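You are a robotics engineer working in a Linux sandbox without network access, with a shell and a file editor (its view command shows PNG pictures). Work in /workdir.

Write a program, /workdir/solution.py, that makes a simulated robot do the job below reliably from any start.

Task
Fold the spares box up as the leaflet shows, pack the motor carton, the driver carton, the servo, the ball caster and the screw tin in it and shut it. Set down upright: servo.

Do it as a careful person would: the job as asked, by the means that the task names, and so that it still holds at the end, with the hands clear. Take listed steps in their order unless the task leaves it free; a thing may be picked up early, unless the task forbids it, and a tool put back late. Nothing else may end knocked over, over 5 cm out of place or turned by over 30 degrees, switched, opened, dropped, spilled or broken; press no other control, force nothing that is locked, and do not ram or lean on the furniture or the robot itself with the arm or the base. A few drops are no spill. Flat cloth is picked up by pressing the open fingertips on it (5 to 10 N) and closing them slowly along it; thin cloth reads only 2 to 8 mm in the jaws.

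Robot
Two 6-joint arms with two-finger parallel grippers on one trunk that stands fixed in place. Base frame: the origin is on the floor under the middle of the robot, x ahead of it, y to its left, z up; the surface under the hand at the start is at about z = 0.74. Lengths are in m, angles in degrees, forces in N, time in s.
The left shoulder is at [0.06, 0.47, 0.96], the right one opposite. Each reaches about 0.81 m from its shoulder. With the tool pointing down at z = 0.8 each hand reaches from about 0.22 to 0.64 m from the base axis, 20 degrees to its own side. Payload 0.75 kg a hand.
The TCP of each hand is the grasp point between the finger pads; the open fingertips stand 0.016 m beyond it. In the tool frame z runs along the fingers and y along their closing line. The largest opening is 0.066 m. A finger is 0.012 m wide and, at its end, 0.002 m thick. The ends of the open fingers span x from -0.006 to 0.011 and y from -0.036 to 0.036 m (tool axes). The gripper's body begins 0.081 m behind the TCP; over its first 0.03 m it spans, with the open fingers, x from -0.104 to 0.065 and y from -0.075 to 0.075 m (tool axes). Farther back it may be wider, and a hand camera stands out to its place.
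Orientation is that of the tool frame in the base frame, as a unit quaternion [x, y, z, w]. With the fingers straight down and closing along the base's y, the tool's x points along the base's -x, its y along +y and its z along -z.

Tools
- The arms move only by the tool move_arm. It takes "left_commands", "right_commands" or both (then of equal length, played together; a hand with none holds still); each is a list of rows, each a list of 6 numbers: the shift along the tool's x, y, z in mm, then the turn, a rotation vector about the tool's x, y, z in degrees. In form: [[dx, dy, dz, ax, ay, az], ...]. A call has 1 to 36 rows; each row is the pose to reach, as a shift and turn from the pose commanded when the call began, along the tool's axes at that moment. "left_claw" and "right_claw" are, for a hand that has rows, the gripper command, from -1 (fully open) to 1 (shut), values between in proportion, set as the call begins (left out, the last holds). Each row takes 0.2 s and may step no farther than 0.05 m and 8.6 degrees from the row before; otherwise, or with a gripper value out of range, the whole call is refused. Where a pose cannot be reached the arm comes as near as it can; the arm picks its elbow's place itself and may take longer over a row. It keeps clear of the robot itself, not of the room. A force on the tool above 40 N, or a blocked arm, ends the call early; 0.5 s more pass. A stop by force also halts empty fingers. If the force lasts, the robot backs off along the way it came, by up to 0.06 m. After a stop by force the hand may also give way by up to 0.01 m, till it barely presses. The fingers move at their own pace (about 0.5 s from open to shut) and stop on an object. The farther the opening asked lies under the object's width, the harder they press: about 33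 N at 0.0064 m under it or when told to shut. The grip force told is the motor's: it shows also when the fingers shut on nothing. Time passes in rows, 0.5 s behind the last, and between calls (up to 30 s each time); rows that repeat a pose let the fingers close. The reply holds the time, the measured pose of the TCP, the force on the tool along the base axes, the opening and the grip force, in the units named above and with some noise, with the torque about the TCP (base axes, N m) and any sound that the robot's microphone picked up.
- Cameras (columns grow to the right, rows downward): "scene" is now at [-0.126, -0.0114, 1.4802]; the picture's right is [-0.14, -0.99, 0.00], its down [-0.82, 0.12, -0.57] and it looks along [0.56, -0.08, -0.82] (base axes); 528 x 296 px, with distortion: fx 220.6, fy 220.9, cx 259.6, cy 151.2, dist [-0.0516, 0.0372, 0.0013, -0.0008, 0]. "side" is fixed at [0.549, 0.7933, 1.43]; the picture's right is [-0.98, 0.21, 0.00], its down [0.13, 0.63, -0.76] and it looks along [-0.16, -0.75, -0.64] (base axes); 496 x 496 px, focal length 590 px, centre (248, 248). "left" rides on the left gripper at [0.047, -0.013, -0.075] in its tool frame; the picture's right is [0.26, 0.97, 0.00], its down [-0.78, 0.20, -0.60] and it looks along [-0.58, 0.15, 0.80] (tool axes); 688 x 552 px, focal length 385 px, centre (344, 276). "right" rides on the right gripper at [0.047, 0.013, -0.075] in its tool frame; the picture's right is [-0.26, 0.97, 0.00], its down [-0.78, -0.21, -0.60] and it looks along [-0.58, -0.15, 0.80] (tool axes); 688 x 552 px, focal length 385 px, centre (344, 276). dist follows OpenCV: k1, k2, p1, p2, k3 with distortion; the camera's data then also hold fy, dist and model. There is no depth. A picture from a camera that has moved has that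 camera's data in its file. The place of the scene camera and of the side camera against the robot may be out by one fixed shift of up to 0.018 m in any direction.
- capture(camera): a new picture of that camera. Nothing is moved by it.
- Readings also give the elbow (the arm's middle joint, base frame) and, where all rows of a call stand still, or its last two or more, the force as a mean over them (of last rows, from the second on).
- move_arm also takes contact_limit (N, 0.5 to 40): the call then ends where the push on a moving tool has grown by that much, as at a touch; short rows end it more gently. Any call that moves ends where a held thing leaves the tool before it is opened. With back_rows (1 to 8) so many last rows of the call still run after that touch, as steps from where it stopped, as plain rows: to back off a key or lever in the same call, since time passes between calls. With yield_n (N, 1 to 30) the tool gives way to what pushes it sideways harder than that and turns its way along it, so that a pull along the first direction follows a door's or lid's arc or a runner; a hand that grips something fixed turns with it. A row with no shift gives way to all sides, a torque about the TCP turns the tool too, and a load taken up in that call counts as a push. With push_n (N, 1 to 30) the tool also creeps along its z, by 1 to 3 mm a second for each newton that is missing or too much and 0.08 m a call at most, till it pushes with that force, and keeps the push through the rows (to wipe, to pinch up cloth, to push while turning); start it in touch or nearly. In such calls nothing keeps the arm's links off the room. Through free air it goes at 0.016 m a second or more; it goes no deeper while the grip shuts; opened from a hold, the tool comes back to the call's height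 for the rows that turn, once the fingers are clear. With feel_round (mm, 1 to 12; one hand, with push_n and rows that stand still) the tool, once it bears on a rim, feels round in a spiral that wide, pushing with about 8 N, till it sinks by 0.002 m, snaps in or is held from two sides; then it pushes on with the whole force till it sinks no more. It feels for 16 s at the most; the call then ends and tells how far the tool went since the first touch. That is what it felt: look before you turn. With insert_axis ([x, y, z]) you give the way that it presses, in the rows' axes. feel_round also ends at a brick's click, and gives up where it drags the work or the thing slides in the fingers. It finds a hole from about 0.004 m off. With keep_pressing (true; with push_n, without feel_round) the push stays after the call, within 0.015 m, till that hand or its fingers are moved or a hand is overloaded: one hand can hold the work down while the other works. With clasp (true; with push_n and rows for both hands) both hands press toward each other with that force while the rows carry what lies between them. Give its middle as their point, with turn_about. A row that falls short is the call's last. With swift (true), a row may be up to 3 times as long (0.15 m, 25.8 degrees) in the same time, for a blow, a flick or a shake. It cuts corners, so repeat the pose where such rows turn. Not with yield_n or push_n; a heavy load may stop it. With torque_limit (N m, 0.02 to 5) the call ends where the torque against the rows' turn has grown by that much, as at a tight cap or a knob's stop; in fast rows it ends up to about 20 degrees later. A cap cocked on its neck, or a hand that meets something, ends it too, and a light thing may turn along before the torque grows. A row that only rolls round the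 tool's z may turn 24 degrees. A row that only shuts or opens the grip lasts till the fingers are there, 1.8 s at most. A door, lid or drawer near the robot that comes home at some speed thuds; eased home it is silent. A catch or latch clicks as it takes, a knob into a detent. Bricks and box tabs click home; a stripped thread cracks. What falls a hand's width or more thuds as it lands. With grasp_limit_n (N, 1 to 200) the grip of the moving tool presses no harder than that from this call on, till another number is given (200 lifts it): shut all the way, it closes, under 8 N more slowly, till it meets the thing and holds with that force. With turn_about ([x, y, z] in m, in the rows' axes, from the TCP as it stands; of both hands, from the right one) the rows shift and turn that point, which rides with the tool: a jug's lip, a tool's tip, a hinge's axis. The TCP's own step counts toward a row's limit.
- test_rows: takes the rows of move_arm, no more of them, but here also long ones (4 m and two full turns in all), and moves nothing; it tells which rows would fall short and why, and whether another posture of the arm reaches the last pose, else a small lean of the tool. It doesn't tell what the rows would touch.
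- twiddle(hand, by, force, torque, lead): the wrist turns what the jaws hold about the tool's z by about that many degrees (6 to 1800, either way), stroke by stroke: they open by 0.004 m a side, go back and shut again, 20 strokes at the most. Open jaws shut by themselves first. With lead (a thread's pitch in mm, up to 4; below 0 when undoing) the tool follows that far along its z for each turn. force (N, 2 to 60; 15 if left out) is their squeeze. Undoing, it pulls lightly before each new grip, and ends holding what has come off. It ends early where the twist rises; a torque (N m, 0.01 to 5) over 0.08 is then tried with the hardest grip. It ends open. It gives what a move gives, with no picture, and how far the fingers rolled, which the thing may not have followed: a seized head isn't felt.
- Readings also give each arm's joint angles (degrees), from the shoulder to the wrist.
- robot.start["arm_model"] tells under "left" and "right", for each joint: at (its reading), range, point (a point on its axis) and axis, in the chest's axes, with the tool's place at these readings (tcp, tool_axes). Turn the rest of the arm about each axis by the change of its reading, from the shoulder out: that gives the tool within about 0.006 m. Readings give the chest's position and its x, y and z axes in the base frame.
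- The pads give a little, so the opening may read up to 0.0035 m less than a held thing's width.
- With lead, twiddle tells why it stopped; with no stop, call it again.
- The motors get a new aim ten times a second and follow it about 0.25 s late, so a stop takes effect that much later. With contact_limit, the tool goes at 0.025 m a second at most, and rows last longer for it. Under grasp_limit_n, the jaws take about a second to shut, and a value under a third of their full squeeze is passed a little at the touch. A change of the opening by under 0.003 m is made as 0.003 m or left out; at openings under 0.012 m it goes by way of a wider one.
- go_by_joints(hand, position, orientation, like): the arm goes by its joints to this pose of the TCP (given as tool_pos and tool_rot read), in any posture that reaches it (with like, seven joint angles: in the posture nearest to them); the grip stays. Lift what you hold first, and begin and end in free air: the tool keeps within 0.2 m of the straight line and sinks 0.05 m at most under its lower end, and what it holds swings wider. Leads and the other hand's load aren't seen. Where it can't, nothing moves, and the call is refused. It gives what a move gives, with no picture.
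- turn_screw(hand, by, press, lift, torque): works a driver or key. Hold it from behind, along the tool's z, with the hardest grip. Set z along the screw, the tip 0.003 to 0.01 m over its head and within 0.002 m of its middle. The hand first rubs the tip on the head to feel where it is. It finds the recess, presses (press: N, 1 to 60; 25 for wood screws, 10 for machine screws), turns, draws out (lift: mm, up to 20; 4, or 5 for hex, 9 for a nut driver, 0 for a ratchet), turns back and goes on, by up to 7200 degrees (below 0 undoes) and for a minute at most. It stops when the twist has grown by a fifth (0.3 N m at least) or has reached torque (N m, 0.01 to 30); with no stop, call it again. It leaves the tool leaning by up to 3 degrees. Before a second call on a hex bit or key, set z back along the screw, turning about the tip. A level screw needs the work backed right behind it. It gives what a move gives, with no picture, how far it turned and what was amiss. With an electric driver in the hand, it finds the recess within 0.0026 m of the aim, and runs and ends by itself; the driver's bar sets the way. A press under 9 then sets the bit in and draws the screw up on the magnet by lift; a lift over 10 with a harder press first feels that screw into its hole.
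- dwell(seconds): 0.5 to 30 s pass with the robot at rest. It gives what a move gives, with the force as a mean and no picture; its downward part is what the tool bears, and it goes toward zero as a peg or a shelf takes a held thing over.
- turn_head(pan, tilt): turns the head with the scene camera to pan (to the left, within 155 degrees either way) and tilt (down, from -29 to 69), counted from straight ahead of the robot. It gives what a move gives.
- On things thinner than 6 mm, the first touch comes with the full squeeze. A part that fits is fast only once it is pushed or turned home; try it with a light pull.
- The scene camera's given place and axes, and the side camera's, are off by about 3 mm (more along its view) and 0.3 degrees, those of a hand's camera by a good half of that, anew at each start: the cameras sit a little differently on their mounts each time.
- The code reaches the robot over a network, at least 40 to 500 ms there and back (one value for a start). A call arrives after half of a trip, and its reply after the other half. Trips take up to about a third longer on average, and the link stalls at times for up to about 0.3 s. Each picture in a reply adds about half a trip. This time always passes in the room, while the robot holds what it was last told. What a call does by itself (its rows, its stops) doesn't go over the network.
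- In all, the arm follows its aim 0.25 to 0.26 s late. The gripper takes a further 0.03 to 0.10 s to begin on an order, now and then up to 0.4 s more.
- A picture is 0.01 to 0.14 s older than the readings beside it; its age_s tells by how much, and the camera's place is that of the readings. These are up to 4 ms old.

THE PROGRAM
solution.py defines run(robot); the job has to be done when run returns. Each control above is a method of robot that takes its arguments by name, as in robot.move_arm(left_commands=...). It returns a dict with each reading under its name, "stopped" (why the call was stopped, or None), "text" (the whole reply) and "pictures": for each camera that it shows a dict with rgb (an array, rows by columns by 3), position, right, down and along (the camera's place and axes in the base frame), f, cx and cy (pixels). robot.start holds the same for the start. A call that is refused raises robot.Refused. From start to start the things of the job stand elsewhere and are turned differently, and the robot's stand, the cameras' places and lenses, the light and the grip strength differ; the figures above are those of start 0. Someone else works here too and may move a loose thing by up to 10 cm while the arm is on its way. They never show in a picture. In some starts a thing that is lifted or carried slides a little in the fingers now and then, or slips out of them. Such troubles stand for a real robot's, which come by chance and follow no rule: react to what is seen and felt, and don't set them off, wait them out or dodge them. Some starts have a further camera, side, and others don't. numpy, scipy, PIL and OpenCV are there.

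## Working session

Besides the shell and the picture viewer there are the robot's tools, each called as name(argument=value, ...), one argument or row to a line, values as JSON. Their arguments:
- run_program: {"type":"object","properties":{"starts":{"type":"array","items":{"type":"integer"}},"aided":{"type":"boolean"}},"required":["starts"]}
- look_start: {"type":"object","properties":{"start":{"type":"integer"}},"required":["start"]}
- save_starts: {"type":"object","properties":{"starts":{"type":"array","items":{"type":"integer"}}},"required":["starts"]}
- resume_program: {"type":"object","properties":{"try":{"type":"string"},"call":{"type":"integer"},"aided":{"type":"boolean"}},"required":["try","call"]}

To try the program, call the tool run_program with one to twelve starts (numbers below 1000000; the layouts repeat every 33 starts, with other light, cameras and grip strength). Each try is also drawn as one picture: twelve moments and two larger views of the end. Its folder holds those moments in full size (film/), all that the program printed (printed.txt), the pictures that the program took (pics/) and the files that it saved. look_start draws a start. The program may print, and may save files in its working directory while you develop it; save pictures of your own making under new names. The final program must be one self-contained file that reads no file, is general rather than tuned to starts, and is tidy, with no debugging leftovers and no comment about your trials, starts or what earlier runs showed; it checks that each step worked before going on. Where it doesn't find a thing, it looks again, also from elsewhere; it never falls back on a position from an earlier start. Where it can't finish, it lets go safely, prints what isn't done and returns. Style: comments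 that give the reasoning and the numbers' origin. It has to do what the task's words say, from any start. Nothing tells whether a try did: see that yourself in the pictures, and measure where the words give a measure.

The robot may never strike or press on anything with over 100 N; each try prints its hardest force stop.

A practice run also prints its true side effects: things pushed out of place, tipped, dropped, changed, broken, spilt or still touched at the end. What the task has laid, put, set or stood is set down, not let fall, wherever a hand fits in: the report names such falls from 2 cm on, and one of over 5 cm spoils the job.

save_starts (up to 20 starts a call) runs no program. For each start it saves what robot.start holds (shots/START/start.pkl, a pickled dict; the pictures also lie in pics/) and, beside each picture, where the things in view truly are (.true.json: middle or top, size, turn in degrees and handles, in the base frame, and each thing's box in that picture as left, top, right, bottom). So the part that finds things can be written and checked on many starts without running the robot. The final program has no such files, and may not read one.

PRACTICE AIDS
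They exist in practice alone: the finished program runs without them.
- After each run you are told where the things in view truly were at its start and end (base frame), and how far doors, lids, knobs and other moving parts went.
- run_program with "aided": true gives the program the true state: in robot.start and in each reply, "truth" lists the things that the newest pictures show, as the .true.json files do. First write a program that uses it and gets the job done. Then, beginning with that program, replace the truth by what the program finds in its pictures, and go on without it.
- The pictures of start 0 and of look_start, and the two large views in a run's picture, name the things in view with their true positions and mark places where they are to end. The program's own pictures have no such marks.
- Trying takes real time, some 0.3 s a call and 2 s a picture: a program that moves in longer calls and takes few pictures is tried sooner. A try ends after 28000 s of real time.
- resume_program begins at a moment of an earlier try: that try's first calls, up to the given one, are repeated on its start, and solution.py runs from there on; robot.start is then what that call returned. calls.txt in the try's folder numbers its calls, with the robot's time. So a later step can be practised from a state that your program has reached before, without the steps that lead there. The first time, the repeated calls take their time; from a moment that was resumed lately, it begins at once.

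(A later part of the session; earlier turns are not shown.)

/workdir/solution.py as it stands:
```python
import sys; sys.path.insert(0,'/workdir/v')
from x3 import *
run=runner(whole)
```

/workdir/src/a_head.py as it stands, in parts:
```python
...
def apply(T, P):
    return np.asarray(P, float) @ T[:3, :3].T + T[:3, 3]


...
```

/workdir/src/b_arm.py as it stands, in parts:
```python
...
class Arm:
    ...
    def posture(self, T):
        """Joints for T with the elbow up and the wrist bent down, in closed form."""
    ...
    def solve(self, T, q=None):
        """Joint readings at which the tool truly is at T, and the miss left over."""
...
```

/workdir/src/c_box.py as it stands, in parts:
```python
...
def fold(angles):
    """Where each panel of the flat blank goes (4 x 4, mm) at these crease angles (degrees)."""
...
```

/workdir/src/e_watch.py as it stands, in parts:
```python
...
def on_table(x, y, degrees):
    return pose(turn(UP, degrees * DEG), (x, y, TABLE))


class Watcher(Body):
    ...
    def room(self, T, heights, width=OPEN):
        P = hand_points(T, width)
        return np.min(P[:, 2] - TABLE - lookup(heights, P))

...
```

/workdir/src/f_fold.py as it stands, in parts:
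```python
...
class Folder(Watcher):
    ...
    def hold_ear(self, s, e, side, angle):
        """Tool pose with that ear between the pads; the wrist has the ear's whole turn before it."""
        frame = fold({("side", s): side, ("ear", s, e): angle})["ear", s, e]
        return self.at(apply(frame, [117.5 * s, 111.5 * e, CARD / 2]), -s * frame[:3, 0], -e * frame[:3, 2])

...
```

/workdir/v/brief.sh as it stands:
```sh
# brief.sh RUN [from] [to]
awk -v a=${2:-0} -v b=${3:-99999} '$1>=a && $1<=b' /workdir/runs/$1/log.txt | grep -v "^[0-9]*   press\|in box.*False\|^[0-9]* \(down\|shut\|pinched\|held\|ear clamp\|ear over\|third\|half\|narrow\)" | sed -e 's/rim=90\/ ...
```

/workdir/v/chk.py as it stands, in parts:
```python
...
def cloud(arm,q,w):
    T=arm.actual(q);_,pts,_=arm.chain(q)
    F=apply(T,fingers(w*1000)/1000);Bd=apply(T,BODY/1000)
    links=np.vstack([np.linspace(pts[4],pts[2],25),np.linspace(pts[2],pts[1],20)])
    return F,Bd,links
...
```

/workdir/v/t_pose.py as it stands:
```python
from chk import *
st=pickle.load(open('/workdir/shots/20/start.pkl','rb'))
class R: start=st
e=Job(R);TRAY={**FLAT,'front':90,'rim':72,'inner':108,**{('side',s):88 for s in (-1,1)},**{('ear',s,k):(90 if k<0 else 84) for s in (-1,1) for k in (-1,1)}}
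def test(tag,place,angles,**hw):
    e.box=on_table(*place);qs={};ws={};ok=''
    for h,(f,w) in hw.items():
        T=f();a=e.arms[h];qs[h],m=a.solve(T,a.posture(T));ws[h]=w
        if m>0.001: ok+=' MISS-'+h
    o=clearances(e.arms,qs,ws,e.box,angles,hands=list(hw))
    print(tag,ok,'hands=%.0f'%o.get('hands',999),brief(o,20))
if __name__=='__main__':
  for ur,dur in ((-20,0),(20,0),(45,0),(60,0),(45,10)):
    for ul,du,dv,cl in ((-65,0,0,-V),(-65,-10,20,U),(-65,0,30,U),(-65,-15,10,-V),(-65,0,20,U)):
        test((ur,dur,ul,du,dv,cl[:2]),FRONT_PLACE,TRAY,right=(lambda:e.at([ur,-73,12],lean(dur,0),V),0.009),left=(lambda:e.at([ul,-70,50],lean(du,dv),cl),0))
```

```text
truly, at the end (base frame, m): spares box middle [0.504, 0.256, 0.741], turned -89.0 degrees; motor carton middle [0.472, 0.263, 0.758], turned 180.0 degrees; spares box inside top [0.506, 0.256, 0.743], turned -89.0 degrees; driver carton middle [0.462, 0.323, 0.752], turned -178.0 degrees; servo middle [0.462, 0.292, 0.758], turned -179.0 degrees; ball caster middle [0.506, 0.291, 0.754], turned -180.0 degrees; screw tin middle [0.512, 0.325, 0.753], turned -113.0 degrees; green plug middle [0.331, -0.315, 0.746], turned -90.0 degrees; spares box left lid wing middle [0.565, 0.345, 0.844], turned to 87.0 degrees (shut 90.0, open 0.0); spares box lid flap middle [0.544, 0.257, 0.918], turned to 62.0 degrees (shut 90.0, open 0.0); spares box left side middle [0.502, 0.347, 0.764], turned to 89.6 degrees (shut 90.0, open 0.0); green lead middle [0.455, -0.317, 0.743]; yellow plug middle [0.331, -0.27, 0.746], turned -90.0 degrees; spares box wall top middle [0.431, 0.254, 0.787], turned to 85.4 degrees (shut 90.0, open 0.0); spares box front wall middle [0.427, 0.254, 0.764], turned to 89.4 degrees (shut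 90.0, open 0.0); spares box inner wall middle [0.435, 0.254, 0.765], turned to 93.6 degrees (shut 90.0, open 0.0)
truly, parts that move: spares box front wall turns from 90 (shut) to 0 (open) degrees: -0 at the start, -2.4 to 91.4 on the way, 89.4 at the end; spares box wall top turns from 90 (shut) to 0 (open) degrees: -0 at the start, -0.1 to 96.5 on the way, 85.4 at the end; spares box left side turns from 90 (shut) to 0 (open) degrees: 0 at the start, -0.1 to 123.2 on the way, 89.6 at the end; spares box left front ear turns from 90 (shut) to 0 (open) degrees: -0 at the start, -0.6 to 141.6 on the way, 89.6 at the end; spares box inner wall turns from 90 (shut) to 0 (open) degrees: 0 at the start, 0 to 106.5 on the way, 93.6 at the end; spares box back wall turns from 90 (shut) to 0 (open) degrees: -0 at the start, -2.8 to 90.6 on the way, 86.8 at the end; spares box right side turns from 90 (shut) to 0 (open) degrees: 0 at the start, -0.1 to 131.3 on the way, 89.6 at the end; spares box right front ear turns from 90 (shut) to 0 (open) degrees: -0 at the start, -0.9 to 141.3 on the way, 89.6 at the end
beginning the step anew: the driver carton is not between the fingers
beginning the step anew: the box does not look as it should
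beginning the step anew: the box does not look as it should
beginning the step anew: the box does not look as it should
beginning the step anew: the box does not look as it should
beginning the step anew: the box does not look as it should
beginning the step anew: the box does not look as it should
beginning the step anew: the box does not look as it should

start 109: the program ran to its end; ended at 1417 s after 764 calls; force stops 0; side effects: none; picture: runs/058_start109/film.png
truly, at the start (base frame, m): spares box middle [0.433, 0.094, 0.741], turned 27.0 degrees; motor carton middle [0.648, -0.135, 0.755], turned 149.0 degrees; spares box inside top [0.432, 0.096, 0.743], turned 27.0 degrees; driver carton middle [0.527, -0.158, 0.749], turned -75.0 degrees; servo middle [0.306, -0.222, 0.755], turned 152.0 degrees; ball caster middle [0.284, -0.069, 0.751], turned 31.0 degrees; screw tin middle [0.372, -0.152, 0.75], turned 139.0 degrees; spares box left back ear middle [0.286, 0.13, 0.741], turned to 0.0 degrees (shut 90.0, open 0.0); spares box left side middle [0.331, 0.042, 0.741], turned to 0.0 degrees (shut 90.0, open 0.0); spares box back wall middle [0.387, 0.183, 0.741], turned to -0.0 degrees (shut 90.0, open 0.0); spares box left lid wing middle [0.25, 0.221, 0.741], turned to 0.0 degrees (shut 90.0, open 0.0); spares box lid middle [0.344, 0.266, 0.741], turned to -0.0 degrees (shut 90.0, open 0.0); red plug middle [0.331, -0.28, 0.746], turned -90.0 degrees; spares box left front ear middle [0.378, -0.048, 0.741], turned to -0.0 degrees (shut 90.0, open 0.0); red lead middle [0.455, -0.282, 0.743]; spares box front wall middle [0.478, 0.006, 0.741], turned to -0.0 degrees (shut 90.0, open 0.0)
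truly, at the end (base frame, m): green plug middle [0.331, -0.415, 0.746], turned -90.0 degrees; yellow plug middle [0.331, -0.37, 0.746], turned -90.0 degrees; green lead middle [0.455, -0.417, 0.743]; orange plug middle [0.331, -0.325, 0.746], turned -90.0 degrees; yellow lead middle [0.455, -0.372, 0.743]; red plug middle [0.331, -0.28, 0.746], turned -90.0 degrees; orange lead middle [0.455, -0.327, 0.743]; red lead middle [0.455, -0.282, 0.743]; green plug middle [0.579, -0.415, 0.746], turned -90.0 degrees; yellow plug middle [0.579, -0.37, 0.746], turned -90.0 degrees; orange t-shirt middle [0.533, 0.74, 0.77], its own corners (two of the hem, then the upper outer ends) [[0.455, 0.761, 0.742], [0.522, 0.711, 0.745], [0.521, 0.654, 0.741], [0.478, 0.829, 0.741]], the middle of its top edge [0.632, 0.715, 0.749], 18% lying open; orange plug middle [0.579, -0.325, 0.746], turned -90.0 degrees; red plug middle [0.579, -0.28, 0.746], turned -90.0 degrees
truly, parts that move: spares box left back ear turns from 90 (shut) to 0 (open) degrees: 0 at the start, 0 to 142.2 on the way, 90.2 at the end; spares box left side turns from 90 (shut) to 0 (open) degrees: 0 at the start, -0.2 to 126 on the way, 89.3 at the end; spares box back wall turns from 90 (shut) to 0 (open) degrees: -0 at the start, -2.1 to 90.6 on the way, 87.8 at the end; spares box left lid wing turns from 90 (shut) to 0 (open) degrees: 0 at the start, -0.5 to 145.8 on the way, 87.6 at the end; spares box lid turns from 90 (shut) to 0 (open) degrees: -0 at the start, -0.5 to 93.7 on the way, 93.7 at the end; spares box left front ear turns from 90 (shut) to 0 (open) degrees: -0 at the start, -0.8 to 140.6 on the way, 89.6 at the end; spares box front wall turns from 90 (shut) to 0 (open) degrees: -0 at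 the start, -2 to 91.2 on the way, 89.4 at the end; spares box lid flap turns from 90 (shut) to 0 (open) degrees: 0 at the start, -15.9 to 105.4 on the way, 86.1 at the end
beginning the step anew: the box has been moved

start 110: the program ran to its end; ended at 1568 s after 854 calls; force stops 0; side effects: none; picture: runs/058_start110/film.png
truly, at the start (base frame, m): spares box middle [0.389, 0.207, 0.741], turned 28.0 degrees; motor carton middle [0.49, -0.101, 0.755], turned 126.0 degrees; spares box inside top [0.388, 0.208, 0.743], turned 28.0 degrees; driver carton middle [0.593, -0.084, 0.749], turned -155.0 degrees; servo middle [0.436, -0.015, 0.755], turned -152.0 degrees; ball caster middle [0.356, -0.051, 0.751], turned 69.0 degrees; screw tin middle [0.28, 0.033, 0.75], turned -33.0 degrees; red plug middle [0.331, -0.18, 0.746], turned -90.0 degrees; orange plug middle [0.331, -0.225, 0.746], turned -90.0 degrees; red lead middle [0.455, -0.182, 0.743]; yellow plug middle [0.331, -0.27, 0.746], turned -90.0 degrees; spares box left side middle [0.288, 0.153, 0.741], turned to 0.0 degrees (shut 90.0, open 0.0); orange lead middle [0.455, -0.227, 0.743]; spares box left back ear middle [0.242, 0.241, 0.741], turned to 0.0 degrees (shut 90.0, open 0.0); spares box left front ear middle [0.335, 0.063, 0.741], turned to -0.0 degrees (shut 90.0, open 0.0); green plug middle [0.331, -0.315, 0.746], turned -90.0 degrees
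truly, at the end (base frame, m): green plug middle [0.331, -0.315, 0.746], turned -90.0 degrees; green lead middle [0.455, -0.317, 0.743]; yellow plug middle [0.331, -0.27, 0.746], turned -90.0 degrees; yellow lead middle [0.455, -0.272, 0.743]; orange plug middle [0.331, -0.225, 0.746], turned -90.0 degrees; orange lead middle [0.455, -0.227, 0.743]; green plug middle [0.579, -0.315, 0.746], turned -90.0 degrees; red plug middle [0.331, -0.18, 0.746], turned -90.0 degrees; yellow plug middle [0.579, -0.27, 0.746], turned -90.0 degrees; red lead middle [0.455, -0.182, 0.743]; wiring chart middle [0.739, -0.525, 0.873], turned -90.0 degrees
truly, parts that move: spares box left side turns from 90 (shut) to 0 (open) degrees: 0 at the start, -0.3 to 130.4 on the way, 89.1 at the end; spares box left back ear turns from 90 (shut) to 0 (open) degrees: 0 at the start, 0 to 142.3 on the way, 89.5 at the end; spares box left front ear turns from 90 (shut) to 0 (open) degrees: -0 at the start, -0.9 to 141.1 on the way, 89.6 at the end; spares box lid flap turns from 90 (shut) to 0 (open) degrees: 0 at the start, -16.4 to 108.1 on the way, 87 at the end; spares box right lid wing turns from 90 (shut) to 0 (open) degrees: 0 at the start, 0 to 142.2 on the way, 87.5 at the end; spares box lid turns from 90 (shut) to 0 (open) degrees: -0 at the start, -7.1 to 92.7 on the way, 92.7 at the end; spares box right back ear turns from 90 (shut) to 0 (open) degrees: 0 at the start, 0 to 141.6 on the way, 89.5 at the end; spares box back wall turns from 90 (shut) to 0 (open) degrees: -0 at the start, -1.8 to 90.6 on the way, 87.8 at the end
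```

```bash
cd /workdir; for s in 99 100 101 102 103 104 105 106 107 108 109 110; do echo "== $s $(tail -2 runs/058_start$s/log.txt | cut -c1-130 | tr '\n' ' ')"; done; m=$(grep "MARK 9" runs/058_start102/log.txt | cut -d' ' -f1); awk -v a=$m '$1>=a' runs/058_start102/log.txt | head -32 | cut -c1-140
```

```text
== 99 819 {'nS': 89, 'back': 87, 'nBE': 89, 'front': 89, 'nFE': 90, 'inner': 99, 'rim': 80, 'fFE': 90, 'nW': 87, 'flap': 89, 'lid': 89,  819 END t1309 cpu103 
== 100 819 {'nS': 89, 'nBE': 90, 'back': 87, 'nFE': 90, 'front': 89, 'inner': 99, 'rim': 80, 'nW': 88, 'lid': 93, 'fBE': 90, 'flap': 87,  819 END t1384 cpu126 
== 101 File "/workdir/src/h_job.py", line 224, in do | File "/workdir/src/h_job.py", line 219, in insist dev.GiveUp: the step keeps going 886 END t1517 cpu126 
== 102 File "/workdir/src/h_job.py", line 224, in do | File "/workdir/src/h_job.py", line 219, in insist dev.GiveUp: the step keeps going 835 END t1387 cpu124 
== 103 825 {'nS': 89, 'nFE': 90, 'nBE': 90, 'front': 89, 'rim': 81, 'inner': 98, 'flap': 86, 'nW': 88, 'back': 87, 'lid': 93, 'fBE': 90,  825 END t1389 cpu102 
== 104 File "/workdir/src/h_job.py", line 224, in do | File "/workdir/src/h_job.py", line 219, in insist dev.GiveUp: the step keeps going 600 END t996 cpu85 
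== 105 File "/workdir/src/h_job.py", line 224, in do | File "/workdir/src/h_job.py", line 219, in insist dev.GiveUp: the step keeps going 649 END t1002 cpu82 
== 106 795 {'nS': 89, 'nFE': 90, 'nBE': 90, 'front': 89, 'back': 87, 'rim': 81, 'inner': 98, 'flap': 86, 'nW': 88, 'lid': 94, 'fBE': 90,  795 END t1304 cpu98 
== 107 953 {'nS': 89, 'nBE': 91, 'back': 88, 'nFE': 90, 'front': 90, 'inner': 100, 'flap': 88, 'nW': 88, 'lid': 92, 'fBE': 91, 'fW': 88,  953 END t1463 cpu121 
== 108 File "/workdir/src/h_job.py", line 224, in do | File "/workdir/src/h_job.py", line 219, in insist dev.GiveUp: the step keeps going 851 END t1367 cpu144 
== 109 764 {'nBE': 90, 'nS': 89, 'back': 88, 'nW': 88, 'lid': 94, 'nFE': 90, 'front': 89, 'flap': 86, 'inner': 98, 'rim': 81, 'fW': 88, ' 764 END t1221 cpu114 
== 110 854 {'nS': 89, 'nBE': 90, 'nFE': 90, 'flap': 87, 'fW': 88, 'lid': 93, 'fBE': 90, 'back': 88, 'nW': 88, 'fS': 89, 'front': 89, 'rim 854 END t1343 cpu103 
701 look err(-0.4 -2.2 -0.3) rim=90/81 inner=90/98 back=33/36 lid=5/2 (0.362 -0.002 1)
701 MARK 9 pack the five things t1190
714 up (0.359 0.002 0) tip[-1, 62, 127] F[-2, 5, -1] w0.0 lid=11
721 stop (0.359 0.003 0) tip[0, -82, 24] F[3, 1, -1] w60.3 lid=12
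724   press [ 0. -2. -2.] [ 1.  2. -1.] (0.359 0.003 0) tip[1, 58, 55] F[0, 4, -4] w60.2 back=91 lid=57 fBE=90 nBE=90
725   press [-0. -2. -2.] [ 1.  1. -1.] (0.359 0.002 0) tip[1, 56, 54] F[-4, 8, 2] w60.2 lid=60
725 lid 60 (0.359 0.002 0) tip[1, 56, 54] F[-4, 8, 2] w60.2 
727 taken (0.359 0.001 0) tip[1, -48, 94] F[0, 0, 1] w47.5 flap=63 fW=86 lid=65
729 backing (0.359 0.000 0) tip[1, 64, 61] F[3, -2, -2] w60.3 flap=66
730   press [-1. -1.  0.] [ 1. -1. -4.] (0.359 0.000 0) tip[1, -47, 82] F[10, 13, -3] w47.6 flap=70 back=87 lid=73
731   press [-1.  0. -1.] [ 1. -1.  2.] (0.359 0.000 0) tip[1, -41, 85] F[-6, -11, 0] w47.7 flap=77 lid=74
732   press [-1.  1. -0.] [ 2. -4. -2.] (0.359 0.000 0) tip[2, -40, 80] F[-10, -17, 3] w47.9 flap=84 back=86 lid=77
733   press [-1.  2. -0.] [ 2. -3. -1.] (0.359 0.000 0) tip[2, -37, 80] F[-10, -19, 2] w48.2 flap=94 fBE=89 nBE=89
735   press [-1.  2.  0.] [ 1. -2. -1.] (0.359 0.000 0) tip[1, -37, 75] F[12, 10, -2] w48.2 flap=100 lid=79
736   press [-1.  2.  0.] [ 1. -1.  0.] (0.358 0.000 0) tip[1, -38, 70] F[11, 9, -2] w48.2 lid=81
737   press [-1.  2.  0.] [ 1. -1. -1.] (0.358 0.001 -1) tip[1, -39, 63] F[11, 8, -3] w48.2 flap=101 lid=84
738   press [-1.  3. -0.] [ 0. -1. -0.] (0.358 0.001 -1) tip[0, -39, 60] F[12, 8, -4] w48.2 lid=85
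739   press [-1.  3. -0.] [-1. -1. -0.] (0.357 0.001 -1) tip[-1, -39, 59] F[-6, -15, 4] w48.2 
740 entered (0.357 0.001 -1) tip[-1, -39, 59] F[-6, -15, 4] w48.2 
741   press [ 0. -1. -4.] [-2.  5.  3.] (0.358 -0.011 -1) tip[-2, -50, 66] F[-8, -8, 6] w65.9 flap=88 lid=80
742   press [  2.   0. -10.] [-1.  5. 11.] (0.358 -0.011 -1) tip[-1, -50, 65] F[-1, 6, 22] w65.9 
743   press [  3.   2. -14.] [-1.  6. 18.] (0.358 -0.011 -1) tip[-1, -49, 65] F[-10, -6, 30] w65.5 
744   press [  3.   3. -13.] [ 2.  7. 20.] (0.361 -0.009 -1) tip[2, -47, 65] F[-9, -5, 35] w65.4 rim=82 inner=97
745   press [  3.   3. -13.] [ 2.  8. 20.] (0.361 -0.009 -1) tip[2, -47, 64] F[-6, -3, 34] w65.5 rim=84 inner=95
745 home (0.361 -0.009 -1) tip[2, -47, 64] F[-6, -3, 34] w65.5 
753 look err(0.1 6.4 -0.2) rim=90/86 inner=90/93 back=90/86 lid=75/80 flap=62/88 nBE=84/89 fBE=84/89 (0.364 -0.006 -1)
757 # stopped in row 6 (right hand): the force on the tool passed its limit at 52 N (the readings are from after the stop); the commanded po
757 stop L (0.362 -0.009 -1) tip[-40, 505, 262] F[3, 0, 3] w65.9 rim=90 inner=89
757 stop R (0.362 -0.009 -1) tip[8, -58, 76] F[-2, -5, -1] w30.2 
757 UPSET stopped in row 6 (right hand): the force on the tool passed its limit at 52 N (the readings are from after the stop); the commande
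761 things screw[-47,39,13] ball [5,39,14] motor[52,8,18] drive[-49,-21,12] servo[1,-22,18]
762 look err(0.3 7.8 0.2) back=90/86 lid=75/80 flap=62/88 nBE=84/89 fBE=84/89 (0.365 -0.003 -0)
```

```bash
cd /workdir; for s in 101 108; do m=$(grep "MARK 9" runs/058_start$s/log.txt | cut -d' ' -f1); awk -v a=$m '$1>a' runs/058_start$s/log.txt | head -33 | cut -c1-135; echo; done
```

```text
753 up (0.362 0.003 0) tip[0, 63, 128] F[-4, 3, 1] w0.0 inner=100 lid=10
760 stop (0.362 0.004 0) tip[0, -83, 23] F[0, -1, -1] w59.5 inner=99 lid=12
763   press [-0. -2. -2.] [ 2.  3. -2.] (0.363 0.004 0) tip[2, 59, 54] F[1, 4, -6] w59.8 back=91 lid=58 nBE=90 fBE=90
764   press [-0. -2. -2.] [ 1.  1. -1.] (0.363 0.004 0) tip[1, 56, 54] F[0, 5, -6] w59.8 lid=60
764 lid 60 (0.363 0.004 0) tip[1, 56, 54] F[0, 5, -6] w59.8 
766 taken (0.362 0.000 0) tip[1, -48, 94] F[4, 5, 1] w46.5 flap=67 lid=64
768 backing (0.362 0.000 0) tip[0, 64, 63] F[-3, 0, 1] w59.8 flap=68
769   press [-0. -0.  0.] [ 1. -3. -5.] (0.362 0.000 0) tip[1, -48, 81] F[12, 14, -2] w46.9 back=86 lid=75
770   press [-0.  0. -0.] [ 1. -1.  1.] (0.362 0.000 0) tip[1, -41, 84] F[-2, -5, -3] w47.3 flap=85 back=85 nBE=89 fBE=89
771   press [-0.  1. -0.] [ 1. -3. -1.] (0.362 0.000 0) tip[1, -39, 81] F[-11, -18, 1] w47.3 flap=93
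772   press [-0.  2.  0.] [ 1. -3. -2.] (0.362 0.000 0) tip[1, -36, 79] F[-11, -20, 1] w47.3 flap=100
774   press [-1.  1.  2.] [ 1. -0. -3.] (0.362 0.001 0) tip[1, -36, 73] F[12, 12, -2] w47.6 flap=107 lid=77
775   press [-1.  0.  2.] [ 1.  0. -0.] (0.362 0.001 0) tip[1, -37, 69] F[12, 11, -1] w47.3 lid=79
776   press [-2. -0.  3.] [ 1.  0. -1.] (0.362 0.001 0) tip[1, -38, 63] F[14, 11, -4] w47.3 back=86 lid=82
777   press [-2. -0.  3.] [ 1. -0. -0.] (0.362 0.001 0) tip[1, -38, 60] F[13, 12, -3] w47.3 lid=83
778   press [-2. -0.  4.] [ 1. -1. -0.] (0.362 0.001 0) tip[1, -39, 59] F[12, 7, -3] w47.3 flap=106
779 entered (0.362 0.001 0) tip[1, -39, 59] F[12, 7, -3] w47.3 
780   press [ 0. -1. -4.] [-2.  5.  3.] (0.362 -0.006 0) tip[-2, -50, 66] F[-9, -8, 7] w66.1 flap=88 lid=79
781   press [ 1. -0. -9.] [-1.  6. 11.] (0.362 -0.006 0) tip[-1, -49, 65] F[0, 6, 22] w65.8 flap=88
782   press [  3.   2. -14.] [-1.  7. 17.] (0.363 -0.006 0) tip[-1, -48, 64] F[-1, 4, 34] w65.1 inner=96 rim=82 lid=80
783   press [  3.   2. -13.] [ 1.  8. 20.] (0.365 -0.005 0) tip[1, -47, 64] F[-15, -14, 32] w65.8 inner=95 rim=84
784   press [  3.   3. -13.] [ 1.  8. 20.] (0.365 -0.005 0) tip[1, -47, 64] F[-16, -18, 28] w65.5 
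784 home (0.365 -0.005 0) tip[1, -47, 64] F[-16, -18, 28] w65.5 
793 look err(1.7 5.4 -0.2) rim=90/84 inner=90/95 back=90/86 lid=76/80 flap=62/88 nBE=84/89 fBE=84/89 (0.364 -0.002 -0)
797 # stopped in row 6 (right hand): the force on the tool passed its limit at 41 N (the readings are from after the stop); the command
797 stop L (0.377 0.012 -1) tip[-39, 502, 263] F[4, 0, 2] w66.1 inner=90 rim=90 nW=87
797 stop R (0.377 0.012 -1) tip[12, -58, 80] F[-1, -2, -1] w30.4 
797 UPSET stopped in row 6 (right hand): the force on the tool passed its limit at 41 N (the readings are from after the stop); the com
801 things screw[-45,36,13] ball [6,39,14] motor[50,4,18] drive[-45,-25,12] servo[7,-21,18]
802 look err(2.3 -5.1 -0.2) back=77/86 lid=89/80 flap=62/88 nBE=84/89 fBE=84/89 (0.376 0.002 -1)
806 look err(1.7 -5.7 -0.2) back=77/86 lid=89/80 flap=62/88 nBE=84/89 fBE=84/89 (0.375 0.001 -1)
810 # stopped in row 4 (right hand): the force on the tool passed its limit at 40 N (the readings are from after the stop); the command
810 stop L (0.378 0.023 -1) tip[-58, 497, 262] F[3, 0, 1] w66.1 flap=79 fS=89 front=91

740 up (0.358 0.003 1) tip[0, 61, 128] F[0, 1, 0] w0.0 lid=12
747 stop (0.358 0.005 0) tip[-1, -83, 23] F[-2, -3, 0] w60.5 
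750   press [ 1. -3. -3.] [ 0.  2. -0.] (0.358 0.004 0) tip[0, 58, 55] F[-1, 6, -4] w59.4 back=91 nBE=90 lid=57 fBE=90
751   press [ 0. -3. -3.] [ 0.  0. -1.] (0.358 0.004 0) tip[0, 56, 54] F[-7, 11, 6] w59.4 lid=61
751 lid 60 (0.358 0.004 0) tip[0, 56, 54] F[-7, 11, 6] w59.4 
753 taken (0.358 0.003 0) tip[1, -48, 94] F[7, 11, 2] w47.7 lid=64
755 backing (0.358 0.002 0) tip[2, 63, 62] F[0, 0, 0] w59.6 flap=63
756   press [-0.  0. -1.] [-0. -2. -3.] (0.358 0.002 0) tip[0, -48, 82] F[11, 15, -2] w47.7 back=88 flap=68 lid=71
757   press [-0.  1. -0.] [ 1. -2. -1.] (0.358 0.002 0) tip[1, -42, 82] F[-10, -16, 3] w47.9 back=86 flap=78 lid=73
758   press [ 0.  2. -1.] [ 1. -3. -1.] (0.358 0.002 0) tip[1, -39, 81] F[-10, -19, 1] w47.9 flap=88
759   press [ 0.  2. -0.] [ 1. -2. -1.] (0.358 0.002 0) tip[1, -35, 81] F[-12, -20, 2] w48.1 flap=97
761   press [-1.  1.  1.] [ 1.  0. -1.] (0.358 0.002 0) tip[1, -35, 74] F[11, 12, -2] w48.1 back=85 nBE=89 flap=102 lid=77 fBE=89
762   press [-1.  1.  1.] [1. 1. 1.] (0.358 0.002 0) tip[1, -36, 71] F[12, 13, -3] w48.1 lid=78
763   press [-1.  1.  1.] [1. 1. 0.] (0.358 0.002 0) tip[1, -37, 64] F[11, 12, -3] w48.1 lid=81
764   press [-1.  0.  1.] [1. 0. 0.] (0.358 0.002 0) tip[1, -38, 60] F[11, 12, -4] w48.1 lid=83
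765   press [-1.  1.  1.] [-1. -1. -0.] (0.358 0.003 0) tip[-1, -39, 60] F[5, 2, -4] w47.9 flap=98
766 entered (0.358 0.003 0) tip[-1, -39, 60] F[5, 2, -4] w47.9 
767   press [ 0. -0. -2.] [-2. -0. -2.] (0.358 0.002 0) tip[-2, -55, 61] F[-10, -13, 2] w65.9 back=86 flap=91 lid=84
768   press [ 0. -0. -2.] [ 0.  0. -0.] (0.358 0.002 0) tip[0, -55, 54] F[2, 5, 6] w65.9 flap=90 lid=88
769   press [ 0. -0. -2.] [ 0. -1. -0.] (0.358 0.002 0) tip[0, -56, 47] F[3, 4, 6] w65.9 flap=88 lid=91
770   press [ 0.  1. -3.] [-0. -1.  0.] (0.358 0.002 0) tip[0, -56, 44] F[-10, -16, 4] w65.7 back=87 flap=87 lid=92
771   press [ 0.  0. -2.] [ 0. -1. -1.] (0.358 0.002 0) tip[0, -56, 43] F[-3, -5, 4] w65.7 lid=93
771 home (0.358 0.002 0) tip[0, -56, 43] F[-3, -5, 4] w65.7 
780 look err(-3.5 4.1 0.2) rim=90/83 inner=90/96 back=90/87 lid=77/93 flap=62/86 nBE=84/90 fBE=84/90 (0.359 0.001 0)
785 bare 23 (0.361 0.006 0) fS=90 flap=84 lid=95 fW=88
793 up (0.361 0.012 1) tip[1, 61, 51] F[2, -2, -2] w0.0 rim=84 lid=93
800 stop (0.315 0.004 12) tip[1, -82, 23] F[0, 0, -2] w59.6 inner=95 flap=90 lid=88
803   press [ 0. -2. -7.] [ 4. -6. 13.] (0.319 0.013 14) tip[4, 50, 68] F[-6, 9, 17] w58.6 back=89 flap=87 lid=93
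804   press [  0.  -2. -10.] [ 4. -7. 13.] (0.319 0.013 14) tip[4, 49, 68] F[-4, 6, 23] w57.5 back=90 flap=88 lid=92
804 lid 60 (0.319 0.013 14) tip[4, 49, 68] F[-4, 6, 23] w57.5 
806 taken (0.319 0.013 13) tip[-1, -49, 91] F[-2, -3, -3] w46.6 
808 backing (0.319 0.013 13) tip[5, 58, 74] F[3, -2, 8] w58.8 back=89 flap=86 lid=94
809   press [-0. -0. -0.] [-0. -2. -4.] (0.319 0.013 13) tip[0, -48, 81] F[10, 16, -3] w46.6 
```

```bash
cd /workdir; W=125 sh v/brief.sh 058_start104 0 470 | grep -v "find\|inspect\|before\| got\| over\| put" | tail -48; echo; W=125 sh v/brief.sh 058_start105 330 470 | grep -v "find\|inspect\|before\| got\| over\| put" | head -30
```

```text
70 calib s0.6 l3.3 l6.2 l0.8 l1.1 l1.7 l2.1 l2.5 l3.2 l2.1 l2.4 r3.3 r3.3 r2.4 r2.0 r2.2 r3.3 r3.2 r3.3 r1.7 r1.9 err(0.7 1.3
72 MARK calibrated t100
123 UPSET the fingers do not get down beside the motor carton (0.438 0.201 -5) 
127 things screw[56,-349,10] ball [-12,-358,11] motor[128,-221,15] drive[132,-314,9] servo[-121,-319,15]
128 look err(-0.1 -0.1 -0.0)  (0.439 0.202 -5)
132 look err(0.6 -0.2 -0.1)  (0.439 0.202 -5)
200 look err(0.1 -0.0 -0.7)  (0.395 0.159 -5)
212 look err(0.2 -0.0 -0.1)  (0.394 0.155 -4)
225 # stopped in row 2 (left hand): the held thing left the tool; the commanded pose is now the measured one
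232 look err(0.1 -0.4 -0.7) nBE=21/20 (0.395 0.155 -3)
238 ear grip (0.394 0.154 -3) tip[-116, 95, 4] F[-4, 3, 0] w38.2 nBE=20
240 tipped (0.393 0.154 -4) tip[-103, 96, 22] F[-13, 5, 10] w38.2 nS=54
248 look err(-0.5 -0.0 -0.6) nS=28/27 nBE=20/20 (0.398 0.155 -3)
256 ear grip (0.409 0.166 3) tip[-107, 96, 5] F[1, -1, 0] w32.8 nS=29 nBE=14
257 # stopped in row 10 (left hand): the held thing left the tool; the commanded pose is now the measured one
259 tipped (0.406 0.170 8 t1) tip[-93, 96, 17] F[-5, 3, 2] w12.5 nS=120 lid=3 nBE=8 back=-4
266 look err(1.1 -0.3 -0.1) nS=73/71 nBE=14/16 (0.407 0.171 7)
266 MARK 0 raise the near side wall t358
273 # left hand out of reach, approached as far as the arm can: row 2 (row 2: the arm would meet the robot's body; short by 0
275 # left hand out of reach, approached as far as the arm can: row 1 (row 1: the arm would meet the robot's body; short by 0
276 # left hand out of reach, approached as far as the arm can: row 1 (row 1: the arm would meet the robot's body; short by 0
282 look err(0.3 0.1 -0.5)  (0.378 0.168 4)
293 # stopped in row 2 (left hand): the held thing left the tool; the commanded pose is now the measured one
300 look err(0.9 -0.2 0.1) fBE=19/19 (0.379 0.167 4)
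308 ear grip (0.378 0.167 3) tip[115, 97, 4] F[0, -1, 0] w38.2 fBE=19
310 tipped (0.376 0.165 5) tip[102, 98, 19] F[5, -2, 6] w38.2 fBE=10 fS=52
317 look err(0.4 -0.2 -0.5) fS=26/24 fBE=15/15 (0.372 0.170 4)
323 ear grip (0.364 0.178 0) tip[110, 98, 5] F[-3, 2, 0] w33.8 fBE=11 fS=26
325 tipped (0.380 0.176 0) tip[98, 98, 14] F[2, -1, 5] w13.5 back=-1 fBE=2 fS=126
326 # stopped in row 1 (left hand): the held thing left the tool; the commanded pose is now the measured one
333 look err(1.8 -0.4 -0.4) nS=73/70 fS=74/72 fBE=10/10 (0.382 0.178 -1)
333 MARK 1 raise the far side wall t462
349 look err(0.4 0.5 -0.6) nS=73/70 (0.352 0.181 4)
376 look err(2.2 0.5 0.2) nS=73/70 fS=78/73 fFE=80/79 fBE=80/81 (0.356 0.182 4)
376 MARK 2 turn the far ears in t572
390 look err(0.9 0.7 -0.4) nS=73/70 fS=78/74 (0.387 0.168 -5)
409 # left hand out of reach, approached as far as the arm can: row 1 (row 1: the arm would meet the robot's body; short by 0
411 # left hand out of reach, approached as far as the arm can: row 1 (row 1: the arm would meet the robot's body; short by 0
412 # left hand out of reach, approached as far as the arm can: row 4 (row 4: the arm would meet the robot's body; short by 0
421 look err(-0.4 -0.5 -0.7) nS=57/57 nFE=80/-1 nBE=80/80 fS=78/73 (0.385 0.166 -5)
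421 MARK 3 turn the near ears in t669
430 tipped (0.380 0.111 -3 t36) tip[-54, -14, 142] F[-1, 3, 2] w5.2 nS=88 nFE=-1 nBE=92 back=-1 front=3
437 look err(2.2 0.2 -0.4) front=5/1 nS=57/71 nFE=80/-1 nBE=80/84 fS=78/73 (0.390 0.168 -4)
445 tipped (0.390 0.109 -4 t32) tip[-53, -13, 140] F[-3, 6, 1] w4.7 nS=91 nBE=90
452 look err(2.3 -0.1 0.1) front=5/1 nS=57/71 nFE=80/-1 nBE=80/84 fS=78/73 (0.393 0.162 -5)
467 look err(1.7 -0.1 -0.2) front=5/1 rim=0/7 nS=57/71 nFE=80/-1 nBE=80/84 fS=78/74 (0.388 0.169 -5)

335 look err(-0.9 0.5 -0.1) nS=78/75 (0.385 0.172 -5)
364 look err(-1.0 0.3 0.5) nS=78/77 nFE=80/79 nBE=80/80 (0.384 0.171 -4)
364 MARK 3 turn the near ears in t685
373 tipped (0.387 0.134 -3 t48) tip[-54, -14, 141] F[-2, 4, 1] w2.7 nFE=81 front=38 nBE=92 back=-1
380 look err(-1.5 -0.4 -0.3) front=22/20 nBE=80/85 (0.385 0.173 -3)
395 look err(-1.1 0.1 -0.2) front=22/19 nBE=80/85 (0.392 0.079 -0)
421 # stopped in row 4 (right hand): the held thing left the tool; the commanded pose is now the measured one
426 squeezed (0.397 0.083 0 t1) tip[-18, -71, 16] F[-2, -2, -4] w8.3 front=90 rim=71 inner=109 fS=88
431 slid (0.396 0.082 0) tip[-19, -72, 24] F[4, 6, 9] w10.4 nS=89 inner=107
436 slid (0.396 0.081 -1) tip[-21, -71, 19] F[5, 9, 11] w14.3 front=89 rim=74 inner=96
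441 slid (0.395 0.079 -1) tip[-22, -75, 14] F[-1, 1, 10] w9.4 nS=90 rim=80 inner=100
450 look err(0.0 -2.4 0.0) front=90/90 nBE=80/84 (0.393 0.079 0)
455 # heard: click, click
460 slid (0.396 0.075 0) tip[-22, -78, 8] F[1, 1, 8] w9.4 rim=82 inner=98 nW=1
465 slid (0.396 0.072 0) tip[-23, -81, 2] F[4, 6, 8] w9.5 rim=83 inner=97
470 slid (0.396 0.072 0) tip[-23, -81, 2] F[5, 8, 11] w9.2 nBE=84
```

```bash
cd /workdir; for s in 99 100 101 102 103 106 107 108 109 110; do echo "== $s"; grep "squeezed\|slid\|heard\|pressed" runs/058_start$s/log.txt | sed -e 's/([^)]*)//' | cut -c1-100; done; grep -h "out of reach" runs/058_start*/log.txt | cut -c1-200 | head; grep -c "out of reach" runs/058_start*/log.txt | tr '\n' ' '
```

```text
== 99
461 squeezed  tip[-21, -69, 16] F[-2, -2, -5] w19.7 back=1 nFE=90 inner=72 rim=90
466 slid  tip[-20, -72, 20] F[1, 5, 6] w15.7 nS=89 back=3 inner=92 rim=77 fS=89
471 slid  tip[-21, -74, 16] F[0, 1, 7] w14.6 back=0 front=89 inner=96 rim=74
476 slid  tip[-21, -75, 15] F[1, 0, 13] w10.8 back=-1 inner=107 rim=70
496 # heard: click, click
496 slid  tip[-22, -78, 9] F[3, 4, 7] w9.3 inner=99 rim=82 nW=1
505 pressed  tip[0, -70, 47] F[5, 7, 15] w65.9 
== 100
415 squeezed  tip[-20, -68, 18] F[-8, -9, -5] w14.8 back=1 inner=92 rim=77 fS=88
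420 # heard: click, click
420 slid  tip[-22, -74, 21] F[-10, -13, 9] w9.4 back=-1 front=90 inner=100 rim=80
429 pressed  tip[1, -71, 47] F[-5, -12, 15] w66.0 
== 101
432 squeezed  tip[-21, -72, 7] F[-5, -6, -3] w16.4 inner=92 rim=76 nS=88 fS=88
437 slid  tip[-24, -78, 7] F[0, 2, 6] w9.5 inner=105 nS=90
442 # heard: click, click
442 slid  tip[-22, -77, 9] F[5, 9, 11] w9.5 inner=100 rim=81 nS=89
452 pressed  tip[1, -71, 48] F[-7, -12, 15] w65.1 
== 102
448 squeezed  tip[-22, -72, 10] F[-14, -16, -3] w8.3 fS=88 nS=89 front=90 rim=70 inner=110
453 # heard: click, click
453 slid  tip[-24, -74, 10] F[3, 10, 7] w9.8 rim=81 inner=100
462 pressed  tip[1, -70, 48] F[-1, -4, 19] w65.0 
== 103
439 squeezed  tip[-17, -71, 14] F[8, 12, -3] w8.3 nS=88 front=90 rim=72 inner=108 fS=88
444 # heard: click, click
444 slid  tip[-19, -72, 27] F[5, 8, 10] w9.7 rim=83 inner=97
454 pressed  tip[-1, -70, 47] F[3, 8, 19] w65.9 
== 106
456 squeezed  tip[-21, -73, 10] F[-14, -19, -1] w8.3 nS=89 front=90 rim=70 inner=110 fS=88
461 # heard: click, click
461 slid  tip[-23, -73, 11] F[2, 8, 7] w9.4 rim=81 inner=99
470 pressed  tip[2, -71, 47] F[4, -1, 19] w65.2 
== 107
544 squeezed  tip[-18, -71, 12] F[5, 7, -6] w8.0 nFE=90 inner=109 fS=88 rim=71
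549 slid  tip[-19, -71, 24] F[-1, -2, 8] w10.0 nS=88 rim=70
554 slid  tip[-20, -74, 17] F[1, 4, 8] w9.2 back=-1 inner=106 rim=74
559 # heard: click, click
559 slid  tip[-20, -73, 18] F[6, 11, 11] w9.6 inner=98 rim=82
568 pressed  tip[1, -70, 47] F[-11, -16, 15] w66.0 
== 108
444 squeezed  tip[-18, -73, 14] F[16, 23, -4] w8.4 rim=74 inner=106 fS=88
449 # heard: click, click
449 slid  tip[-21, -73, 21] F[-4, -8, 8] w9.7 rim=84 inner=96
459 pressed  tip[0, -71, 47] F[-13, -21, 10] w65.9 
== 109
413 squeezed  tip[-18, -71, 17] F[5, 6, -2] w8.4 front=90 inner=108 rim=72 fS=88
418 # heard: click, click
418 slid  tip[-19, -71, 24] F[5, 6, 9] w10.1 inner=97 rim=82
428 pressed  tip[2, -71, 48] F[-15, -25, 15] w65.9 
== 110
504 squeezed  tip[-19, -69, 18] F[3, 5, -4] w15.2 rim=78 inner=89
509 slid  tip[-21, -73, 22] F[4, 8, 7] w13.9 back=2 fS=88 rim=73 inner=98
514 slid  tip[-21, -75, 17] F[4, 7, 8] w9.2 back=-1 front=90 rim=76 inner=105
519 # heard: click, click
519 slid  tip[-23, -73, 18] F[8, 13, 11] w9.6 nS=89 rim=83 inner=97
528 pressed  tip[2, -70, 48] F[-4, -8, 19] w65.7 
273 # left hand out of reach, approached as far as the arm can: row 2 (row 2: the arm would meet the robot's body; short by 0.003 m and 0.0 degrees)
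275 # left hand out of reach, approached as far as the arm can: row 1 (row 1: the arm would meet the robot's body; short by 0.01 m and 2.0 degrees)
276 # left hand out of reach, approached as far as the arm can: row 1 (row 1: the arm would meet the robot's body; short by 0.011 m and 2.0 degrees)
409 # left hand out of reach, approached as far as the arm can: row 1 (row 1: the arm would meet the robot's body; short by 0.007 m and 1.0 degrees)
411 # left hand out of reach, approached as far as the arm can: row 1 (row 1: the arm would meet the robot's body; short by 0.005 m and 8.0 degrees)
412 # left hand out of reach, approached as far as the arm can: row 4 (row 4: the arm would meet the robot's body; short by 0.013 m and 4.0 degrees)
191 # left hand out of reach, approached as far as the arm can: row 1 (row 1: the arm would meet the robot's body; short by 0.007 m and 1.0 degrees)
192 # left hand out of reach, approached as far as the arm can: row 1 (row 1: the arm would meet the robot's body; short by 0.011 m and 2.0 degrees)
193 # left hand out of reach, approached as far as the arm can: row 1 (row 1: the arm would meet the robot's body; short by 0.011 m and 2.0 degrees)
runs/058_start100/log.txt:0 runs/058_start101/log.txt:0 runs/058_start102/log.txt:0 runs/058_start103/log.txt:0 runs/058_start104/log.txt:6 runs/058_start105/log.txt:0 runs/058_start106/log.txt:0 runs/058_start107/log.txt:0 runs/058_start108/log.txt:0 runs/058_start109/log.txt:3 runs/058_start110/log.txt:0 runs/058_start99/log.txt:0 
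```

```bash
cd /workdir; cat runs/055_start20/solution.py | tail -25; tail -14 runs/055_start20/log.txt | cut -c1-130; grep -A9 "heard" runs/058_start103/log.txt | cut -c1-120; sed -n '/^ *1[89][0-9] /p' runs/058_start109/log.txt | cut -c1-100
```

```text
import sys; sys.path.insert(0,'/workdir/v')
from x3 import *
def ang(e,tag,h):
    e.cap(h);e.p(tag,'f%.1f r%.1f i%.1f'%tuple(e.tang[k] for k in ('front','rim','inner')),'w%.1f'%(1000*e.arms[h].width),e.where(h).round(),e.arms[h].force.round(),e.reply.get(h+'_grip_force'))
def job(e):
    e.verbose=1;h='right';u=-20
    e.away('left')
    for f in (3,5,8):
        e.come(h,e.at([u,-73,24],-Z,V),0.03,check=False)
        e.grip(h,0,rows=4)
        e.grip(h,0,rows=3,grasp_limit_n=f);ang(e,'lim%d'%f,h)
        for z,p in ((20,8),(14,14),(8,18)):
            e.follow({h:[e.at([u,-73,z],-Z,V)]},push={h:-UP*p},step=0.003,hold=2,onward=True);ang(e,'slide%d'%p,h)
        e.follow({h:[e.arms[h].now]},claws={h:0.026},grasp_limit_n=200,hold=3);ang(e,'open',h)
        if e.tang['rim']>73: break
    e.rise(h)
    e.come(h,e.at([u,-70,62],-Z,V),0,check=False)
    for f in (8,14,20):
        e.follow({h:[e.at([u,-70,49],-Z,V)]},push={h:-UP*f},step=0.004,hold=3);ang(e,'press%d'%f,h)
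    e.rise(h);ang(e,'up',h)
run=runner(job,resume=('051_start20',383))
389 lim3 f89.9 r71.5 i108.6 w9.0 [-20. -73.  23.] [ 7. 11.  1.] 5.3
390 # heard: click, click
391 slide8 f89.5 r81.6 i98.9 w9.4 [-21. -76.  11.] [-7. -9.  7.] 3.0
393 slide14 f89.5 r82.1 i98.3 w9.3 [-22. -79.   2.] [ 8. 11. 15.] 3.3
395 slide18 f89.5 r82.1 i98.2 w9.1 [-22. -79.   2.] [ -8. -10.  22.] 2.6
397 open f89.4 r81.6 i97.4 w25.8 [-20. -80.   2.] [10. 13.  3.] 0.0
402 press8 f90.6 r85.2 i93.8 w0.0 [-23. -72.  47.] [ 5. 10. 18.] 20.3
404 press14 f90.6 r89.3 i89.8 w0.0 [-22. -72.  46.] [ 2.  6. 21.] 20.5
406 press20 f90.6 r89.8 i89.3 w0.0 [-22. -71.  46.] [-15. -19.  22.] 20.2
408 up f89.3 r89.9 i89.2 w0.0 [-22. -73.  53.] [ 0. -1. -7.] 20.8
408 END t27
444 # heard: click, click
444 slid (0.394 0.084 1) tip[-19, -72, 27] F[5, 8, 10] w9.7 rim=83 inner=97
450   press [-0. -0. -4.] [-2. -0. -3.] (0.394 0.084 2) tip[-2, -71, 47] F[-7, -11, 11] w65.3 
451   press [ 0. -0. -4.] [-1.  0.  0.] (0.394 0.084 2) tip[-1, -71, 47] F[-11, -13, 11] w65.2 nFE=90
452   press [ 1.  1. -5.] [-1.  0.  2.] (0.395 0.085 2) tip[-1, -71, 47] F[-5, -7, 12] w65.9 
453   press [ 2.  2. -7.] [-1. -0.  2.] (0.395 0.085 2) tip[-1, -71, 47] F[-10, -11, 12] w65.9 
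454   press [ 2.  2. -8.] [-1.  1.  2.] (0.395 0.085 2) tip[-1, -70, 47] F[3, 8, 19] w65.9 fFE=91
454 pressed (0.395 0.085 2) tip[-1, -70, 47] F[3, 8, 19] w65.9 
463 look err(1.9 -3.3 0.7) rim=90/83 inner=90/96 nBE=80/84 (0.395 0.079 1)
463 MARK 4 roll the front wall over and lock it t855
183 look err(1.9 -0.3 0.2) nS=74/72 nBE=14/12 (0.405 0.170 14)
183 MARK 0 raise the near side wall t286
191 # left hand out of reach, approached as far as the arm can: row 1 (row 1: the arm would meet the
192 # left hand out of reach, approached as far as the arm can: row 1 (row 1: the arm would meet the
193 # left hand out of reach, approached as far as the arm can: row 1 (row 1: the arm would meet the
199 look err(2.6 0.1 0.1)  (0.380 0.171 5)
```

```bash
cd /workdir; cat > /tmp/t.py <<'E'
import sys; sys.path.insert(0,'/workdir/v')
from t_pose import *
a=e.arms['left']
def info(tag,T):
    q,m=a.solve(T,a.posture(T));F,Bd,L=cloud(a,q,.01);A=np.vstack([F,Bd]);d=np.hypot(np.maximum(A[:,0]-.175,0),np.maximum(A[:,2]-.833,0));i=d.argmin()
    print(tag,np.degrees(q).round(),'plat %.0f'%(1000*d[i]),A[i].round(3),'minx',A[A[:,0].argmin()].round(3),'room %.0f'%(1000*e.room(T,PLATFORM,.01)))
for side in (70,73,75,78,85):
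    e.box=on_table(.378,.168,4);e.angles['side',NEAR]=side;s=NEAR;wall=fold(e.angles)['side',s]
    info('haul%d'%side,e.at(apply(wall,[112*s,20,1.5]),-s*wall[:3,0],-s*wall[:3,2]))
e.box=on_table(.387,.168,-5)
for side in (70,73,75,78):
    info('earF%d'%side,e.hold_ear(NEAR,FRONT,side,0)); info('earR%d'%side,e.hold_ear(NEAR,REAR,side,10))
E
python /tmp/t.py; grep -n "" runs/058_start104/calls.txt | sed -n '400,414p' | tr '\n' ' '; sed -n '/^ *\(39\|40\|41\)[0-9] /p' runs/058_start104/log.txt | cut -c1-150
```

```text
haul70 [ 64.  22. 125. -38.  31.  11.] plat 0 [0.174 0.134 0.828] minx [0.159 0.203 0.854] room -20
haul73 [ 62.  22. 124. -31.  31.   3.] plat 1 [0.175 0.186 0.834] minx [0.166 0.203 0.861] room -15
haul75 [ 61.  22. 123. -27.  31.  -2.] plat 4 [0.179 0.204 0.829] minx [0.17  0.204 0.865] room -11
haul78 [ 59.  22. 122. -20.  32. -10.] plat 9 [0.184 0.205 0.834] minx [0.176 0.204 0.871] room -6
haul85 [ 55.  23. 118.  -7.  36. -25.] plat 25 [0.196 0.205 0.846] minx [0.193 0.205 0.883] room 21
earF70 [ 70.  33. 101. -29.  41.  -4.] plat 0 [0.17  0.035 0.825] minx [0.157 0.036 0.86 ] room -15
earR70 [ 45.  11. 144. -54.  16. 171.] plat 16 [0.19  0.28  0.834] minx [0.181 0.281 0.86 ] room 20
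earF73 [ 69.  33. 100. -23.  42.  -9.] plat 0 [0.174 0.035 0.831] minx [0.163 0.035 0.866] room -9
earR73 [ 43.  11. 142. -39.  17. 155.] plat 22 [0.195 0.28  0.84 ] minx [0.187 0.281 0.867] room 26
earF75 [ 68.  33.  99. -20.  42. -13.] plat 3 [0.177 0.034 0.834] minx [0.168 0.035 0.87 ] room -6
earR75 [ 42.  11. 141. -30.  18. 145.] plat 26 [0.199 0.28  0.844] minx [0.192 0.28  0.871] room 26
earF78 [ 67.  34.  97. -15.  44. -18.] plat 10 [0.182 0.034 0.84 ] minx [0.175 0.034 0.876] room -0
earR78 [ 41.  12. 139. -20.  21. 134.] plat 32 [0.206 0.279 0.84 ] minx [0.199 0.28  0.876] room 27
400:400 680.4 s dwell 401:401 684.9 s move_arm 402:402 686.3 s move_arm 403:403 687.3 s move_arm 404:404 688.4 s go_by_joints 405:405 690.0 s go_by_joints 406:406 691.0 s go_by_joints 407:407 692.4 s move_arm 408:408 693.9 s move_arm 409:409 694.8 s move_arm 410:410 715.4 s dwell 411:411 716.3 s move_arm 412:412 717.7 s move_arm 413:413 719.1 s move_arm 414:414 722.0 s move_arm 390 look err(0.9 0.7 -0.4) nS=73/70 fS=78/74 (0.387 0.168 -5)
398 ear clamp (0.385 0.167 -5) tip[-90, 111, 30] F[-2, 3, 0] w1.8 nS=73 inner=0 fS=74 front=0 fFE=79
400 ear over (0.386 0.168 -5) tip[-69, 43, 29] F[0, 2, -1] w1.8 nS=87 nBE=141
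408 ear clamp (0.386 0.168 -5) tip[-99, -112, 27] F[0, -1, 0] w1.8 nS=73 nFE=1 nBE=80
409 # left hand out of reach, approached as far as the arm can: row 1 (row 1: the arm would meet the robot's body; short by 0.007 m and 1.0 degrees)
410 ear over (0.386 0.168 -5) tip[-100, -112, 26] F[-1, 1, 3] w1.8 
411 # left hand out of reach, approached as far as the arm can: row 1 (row 1: the arm would meet the robot's body; short by 0.005 m and 8.0 degrees)
412 # left hand out of reach, approached as far as the arm can: row 4 (row 4: the arm would meet the robot's body; short by 0.013 m and 4.0 degrees)
```

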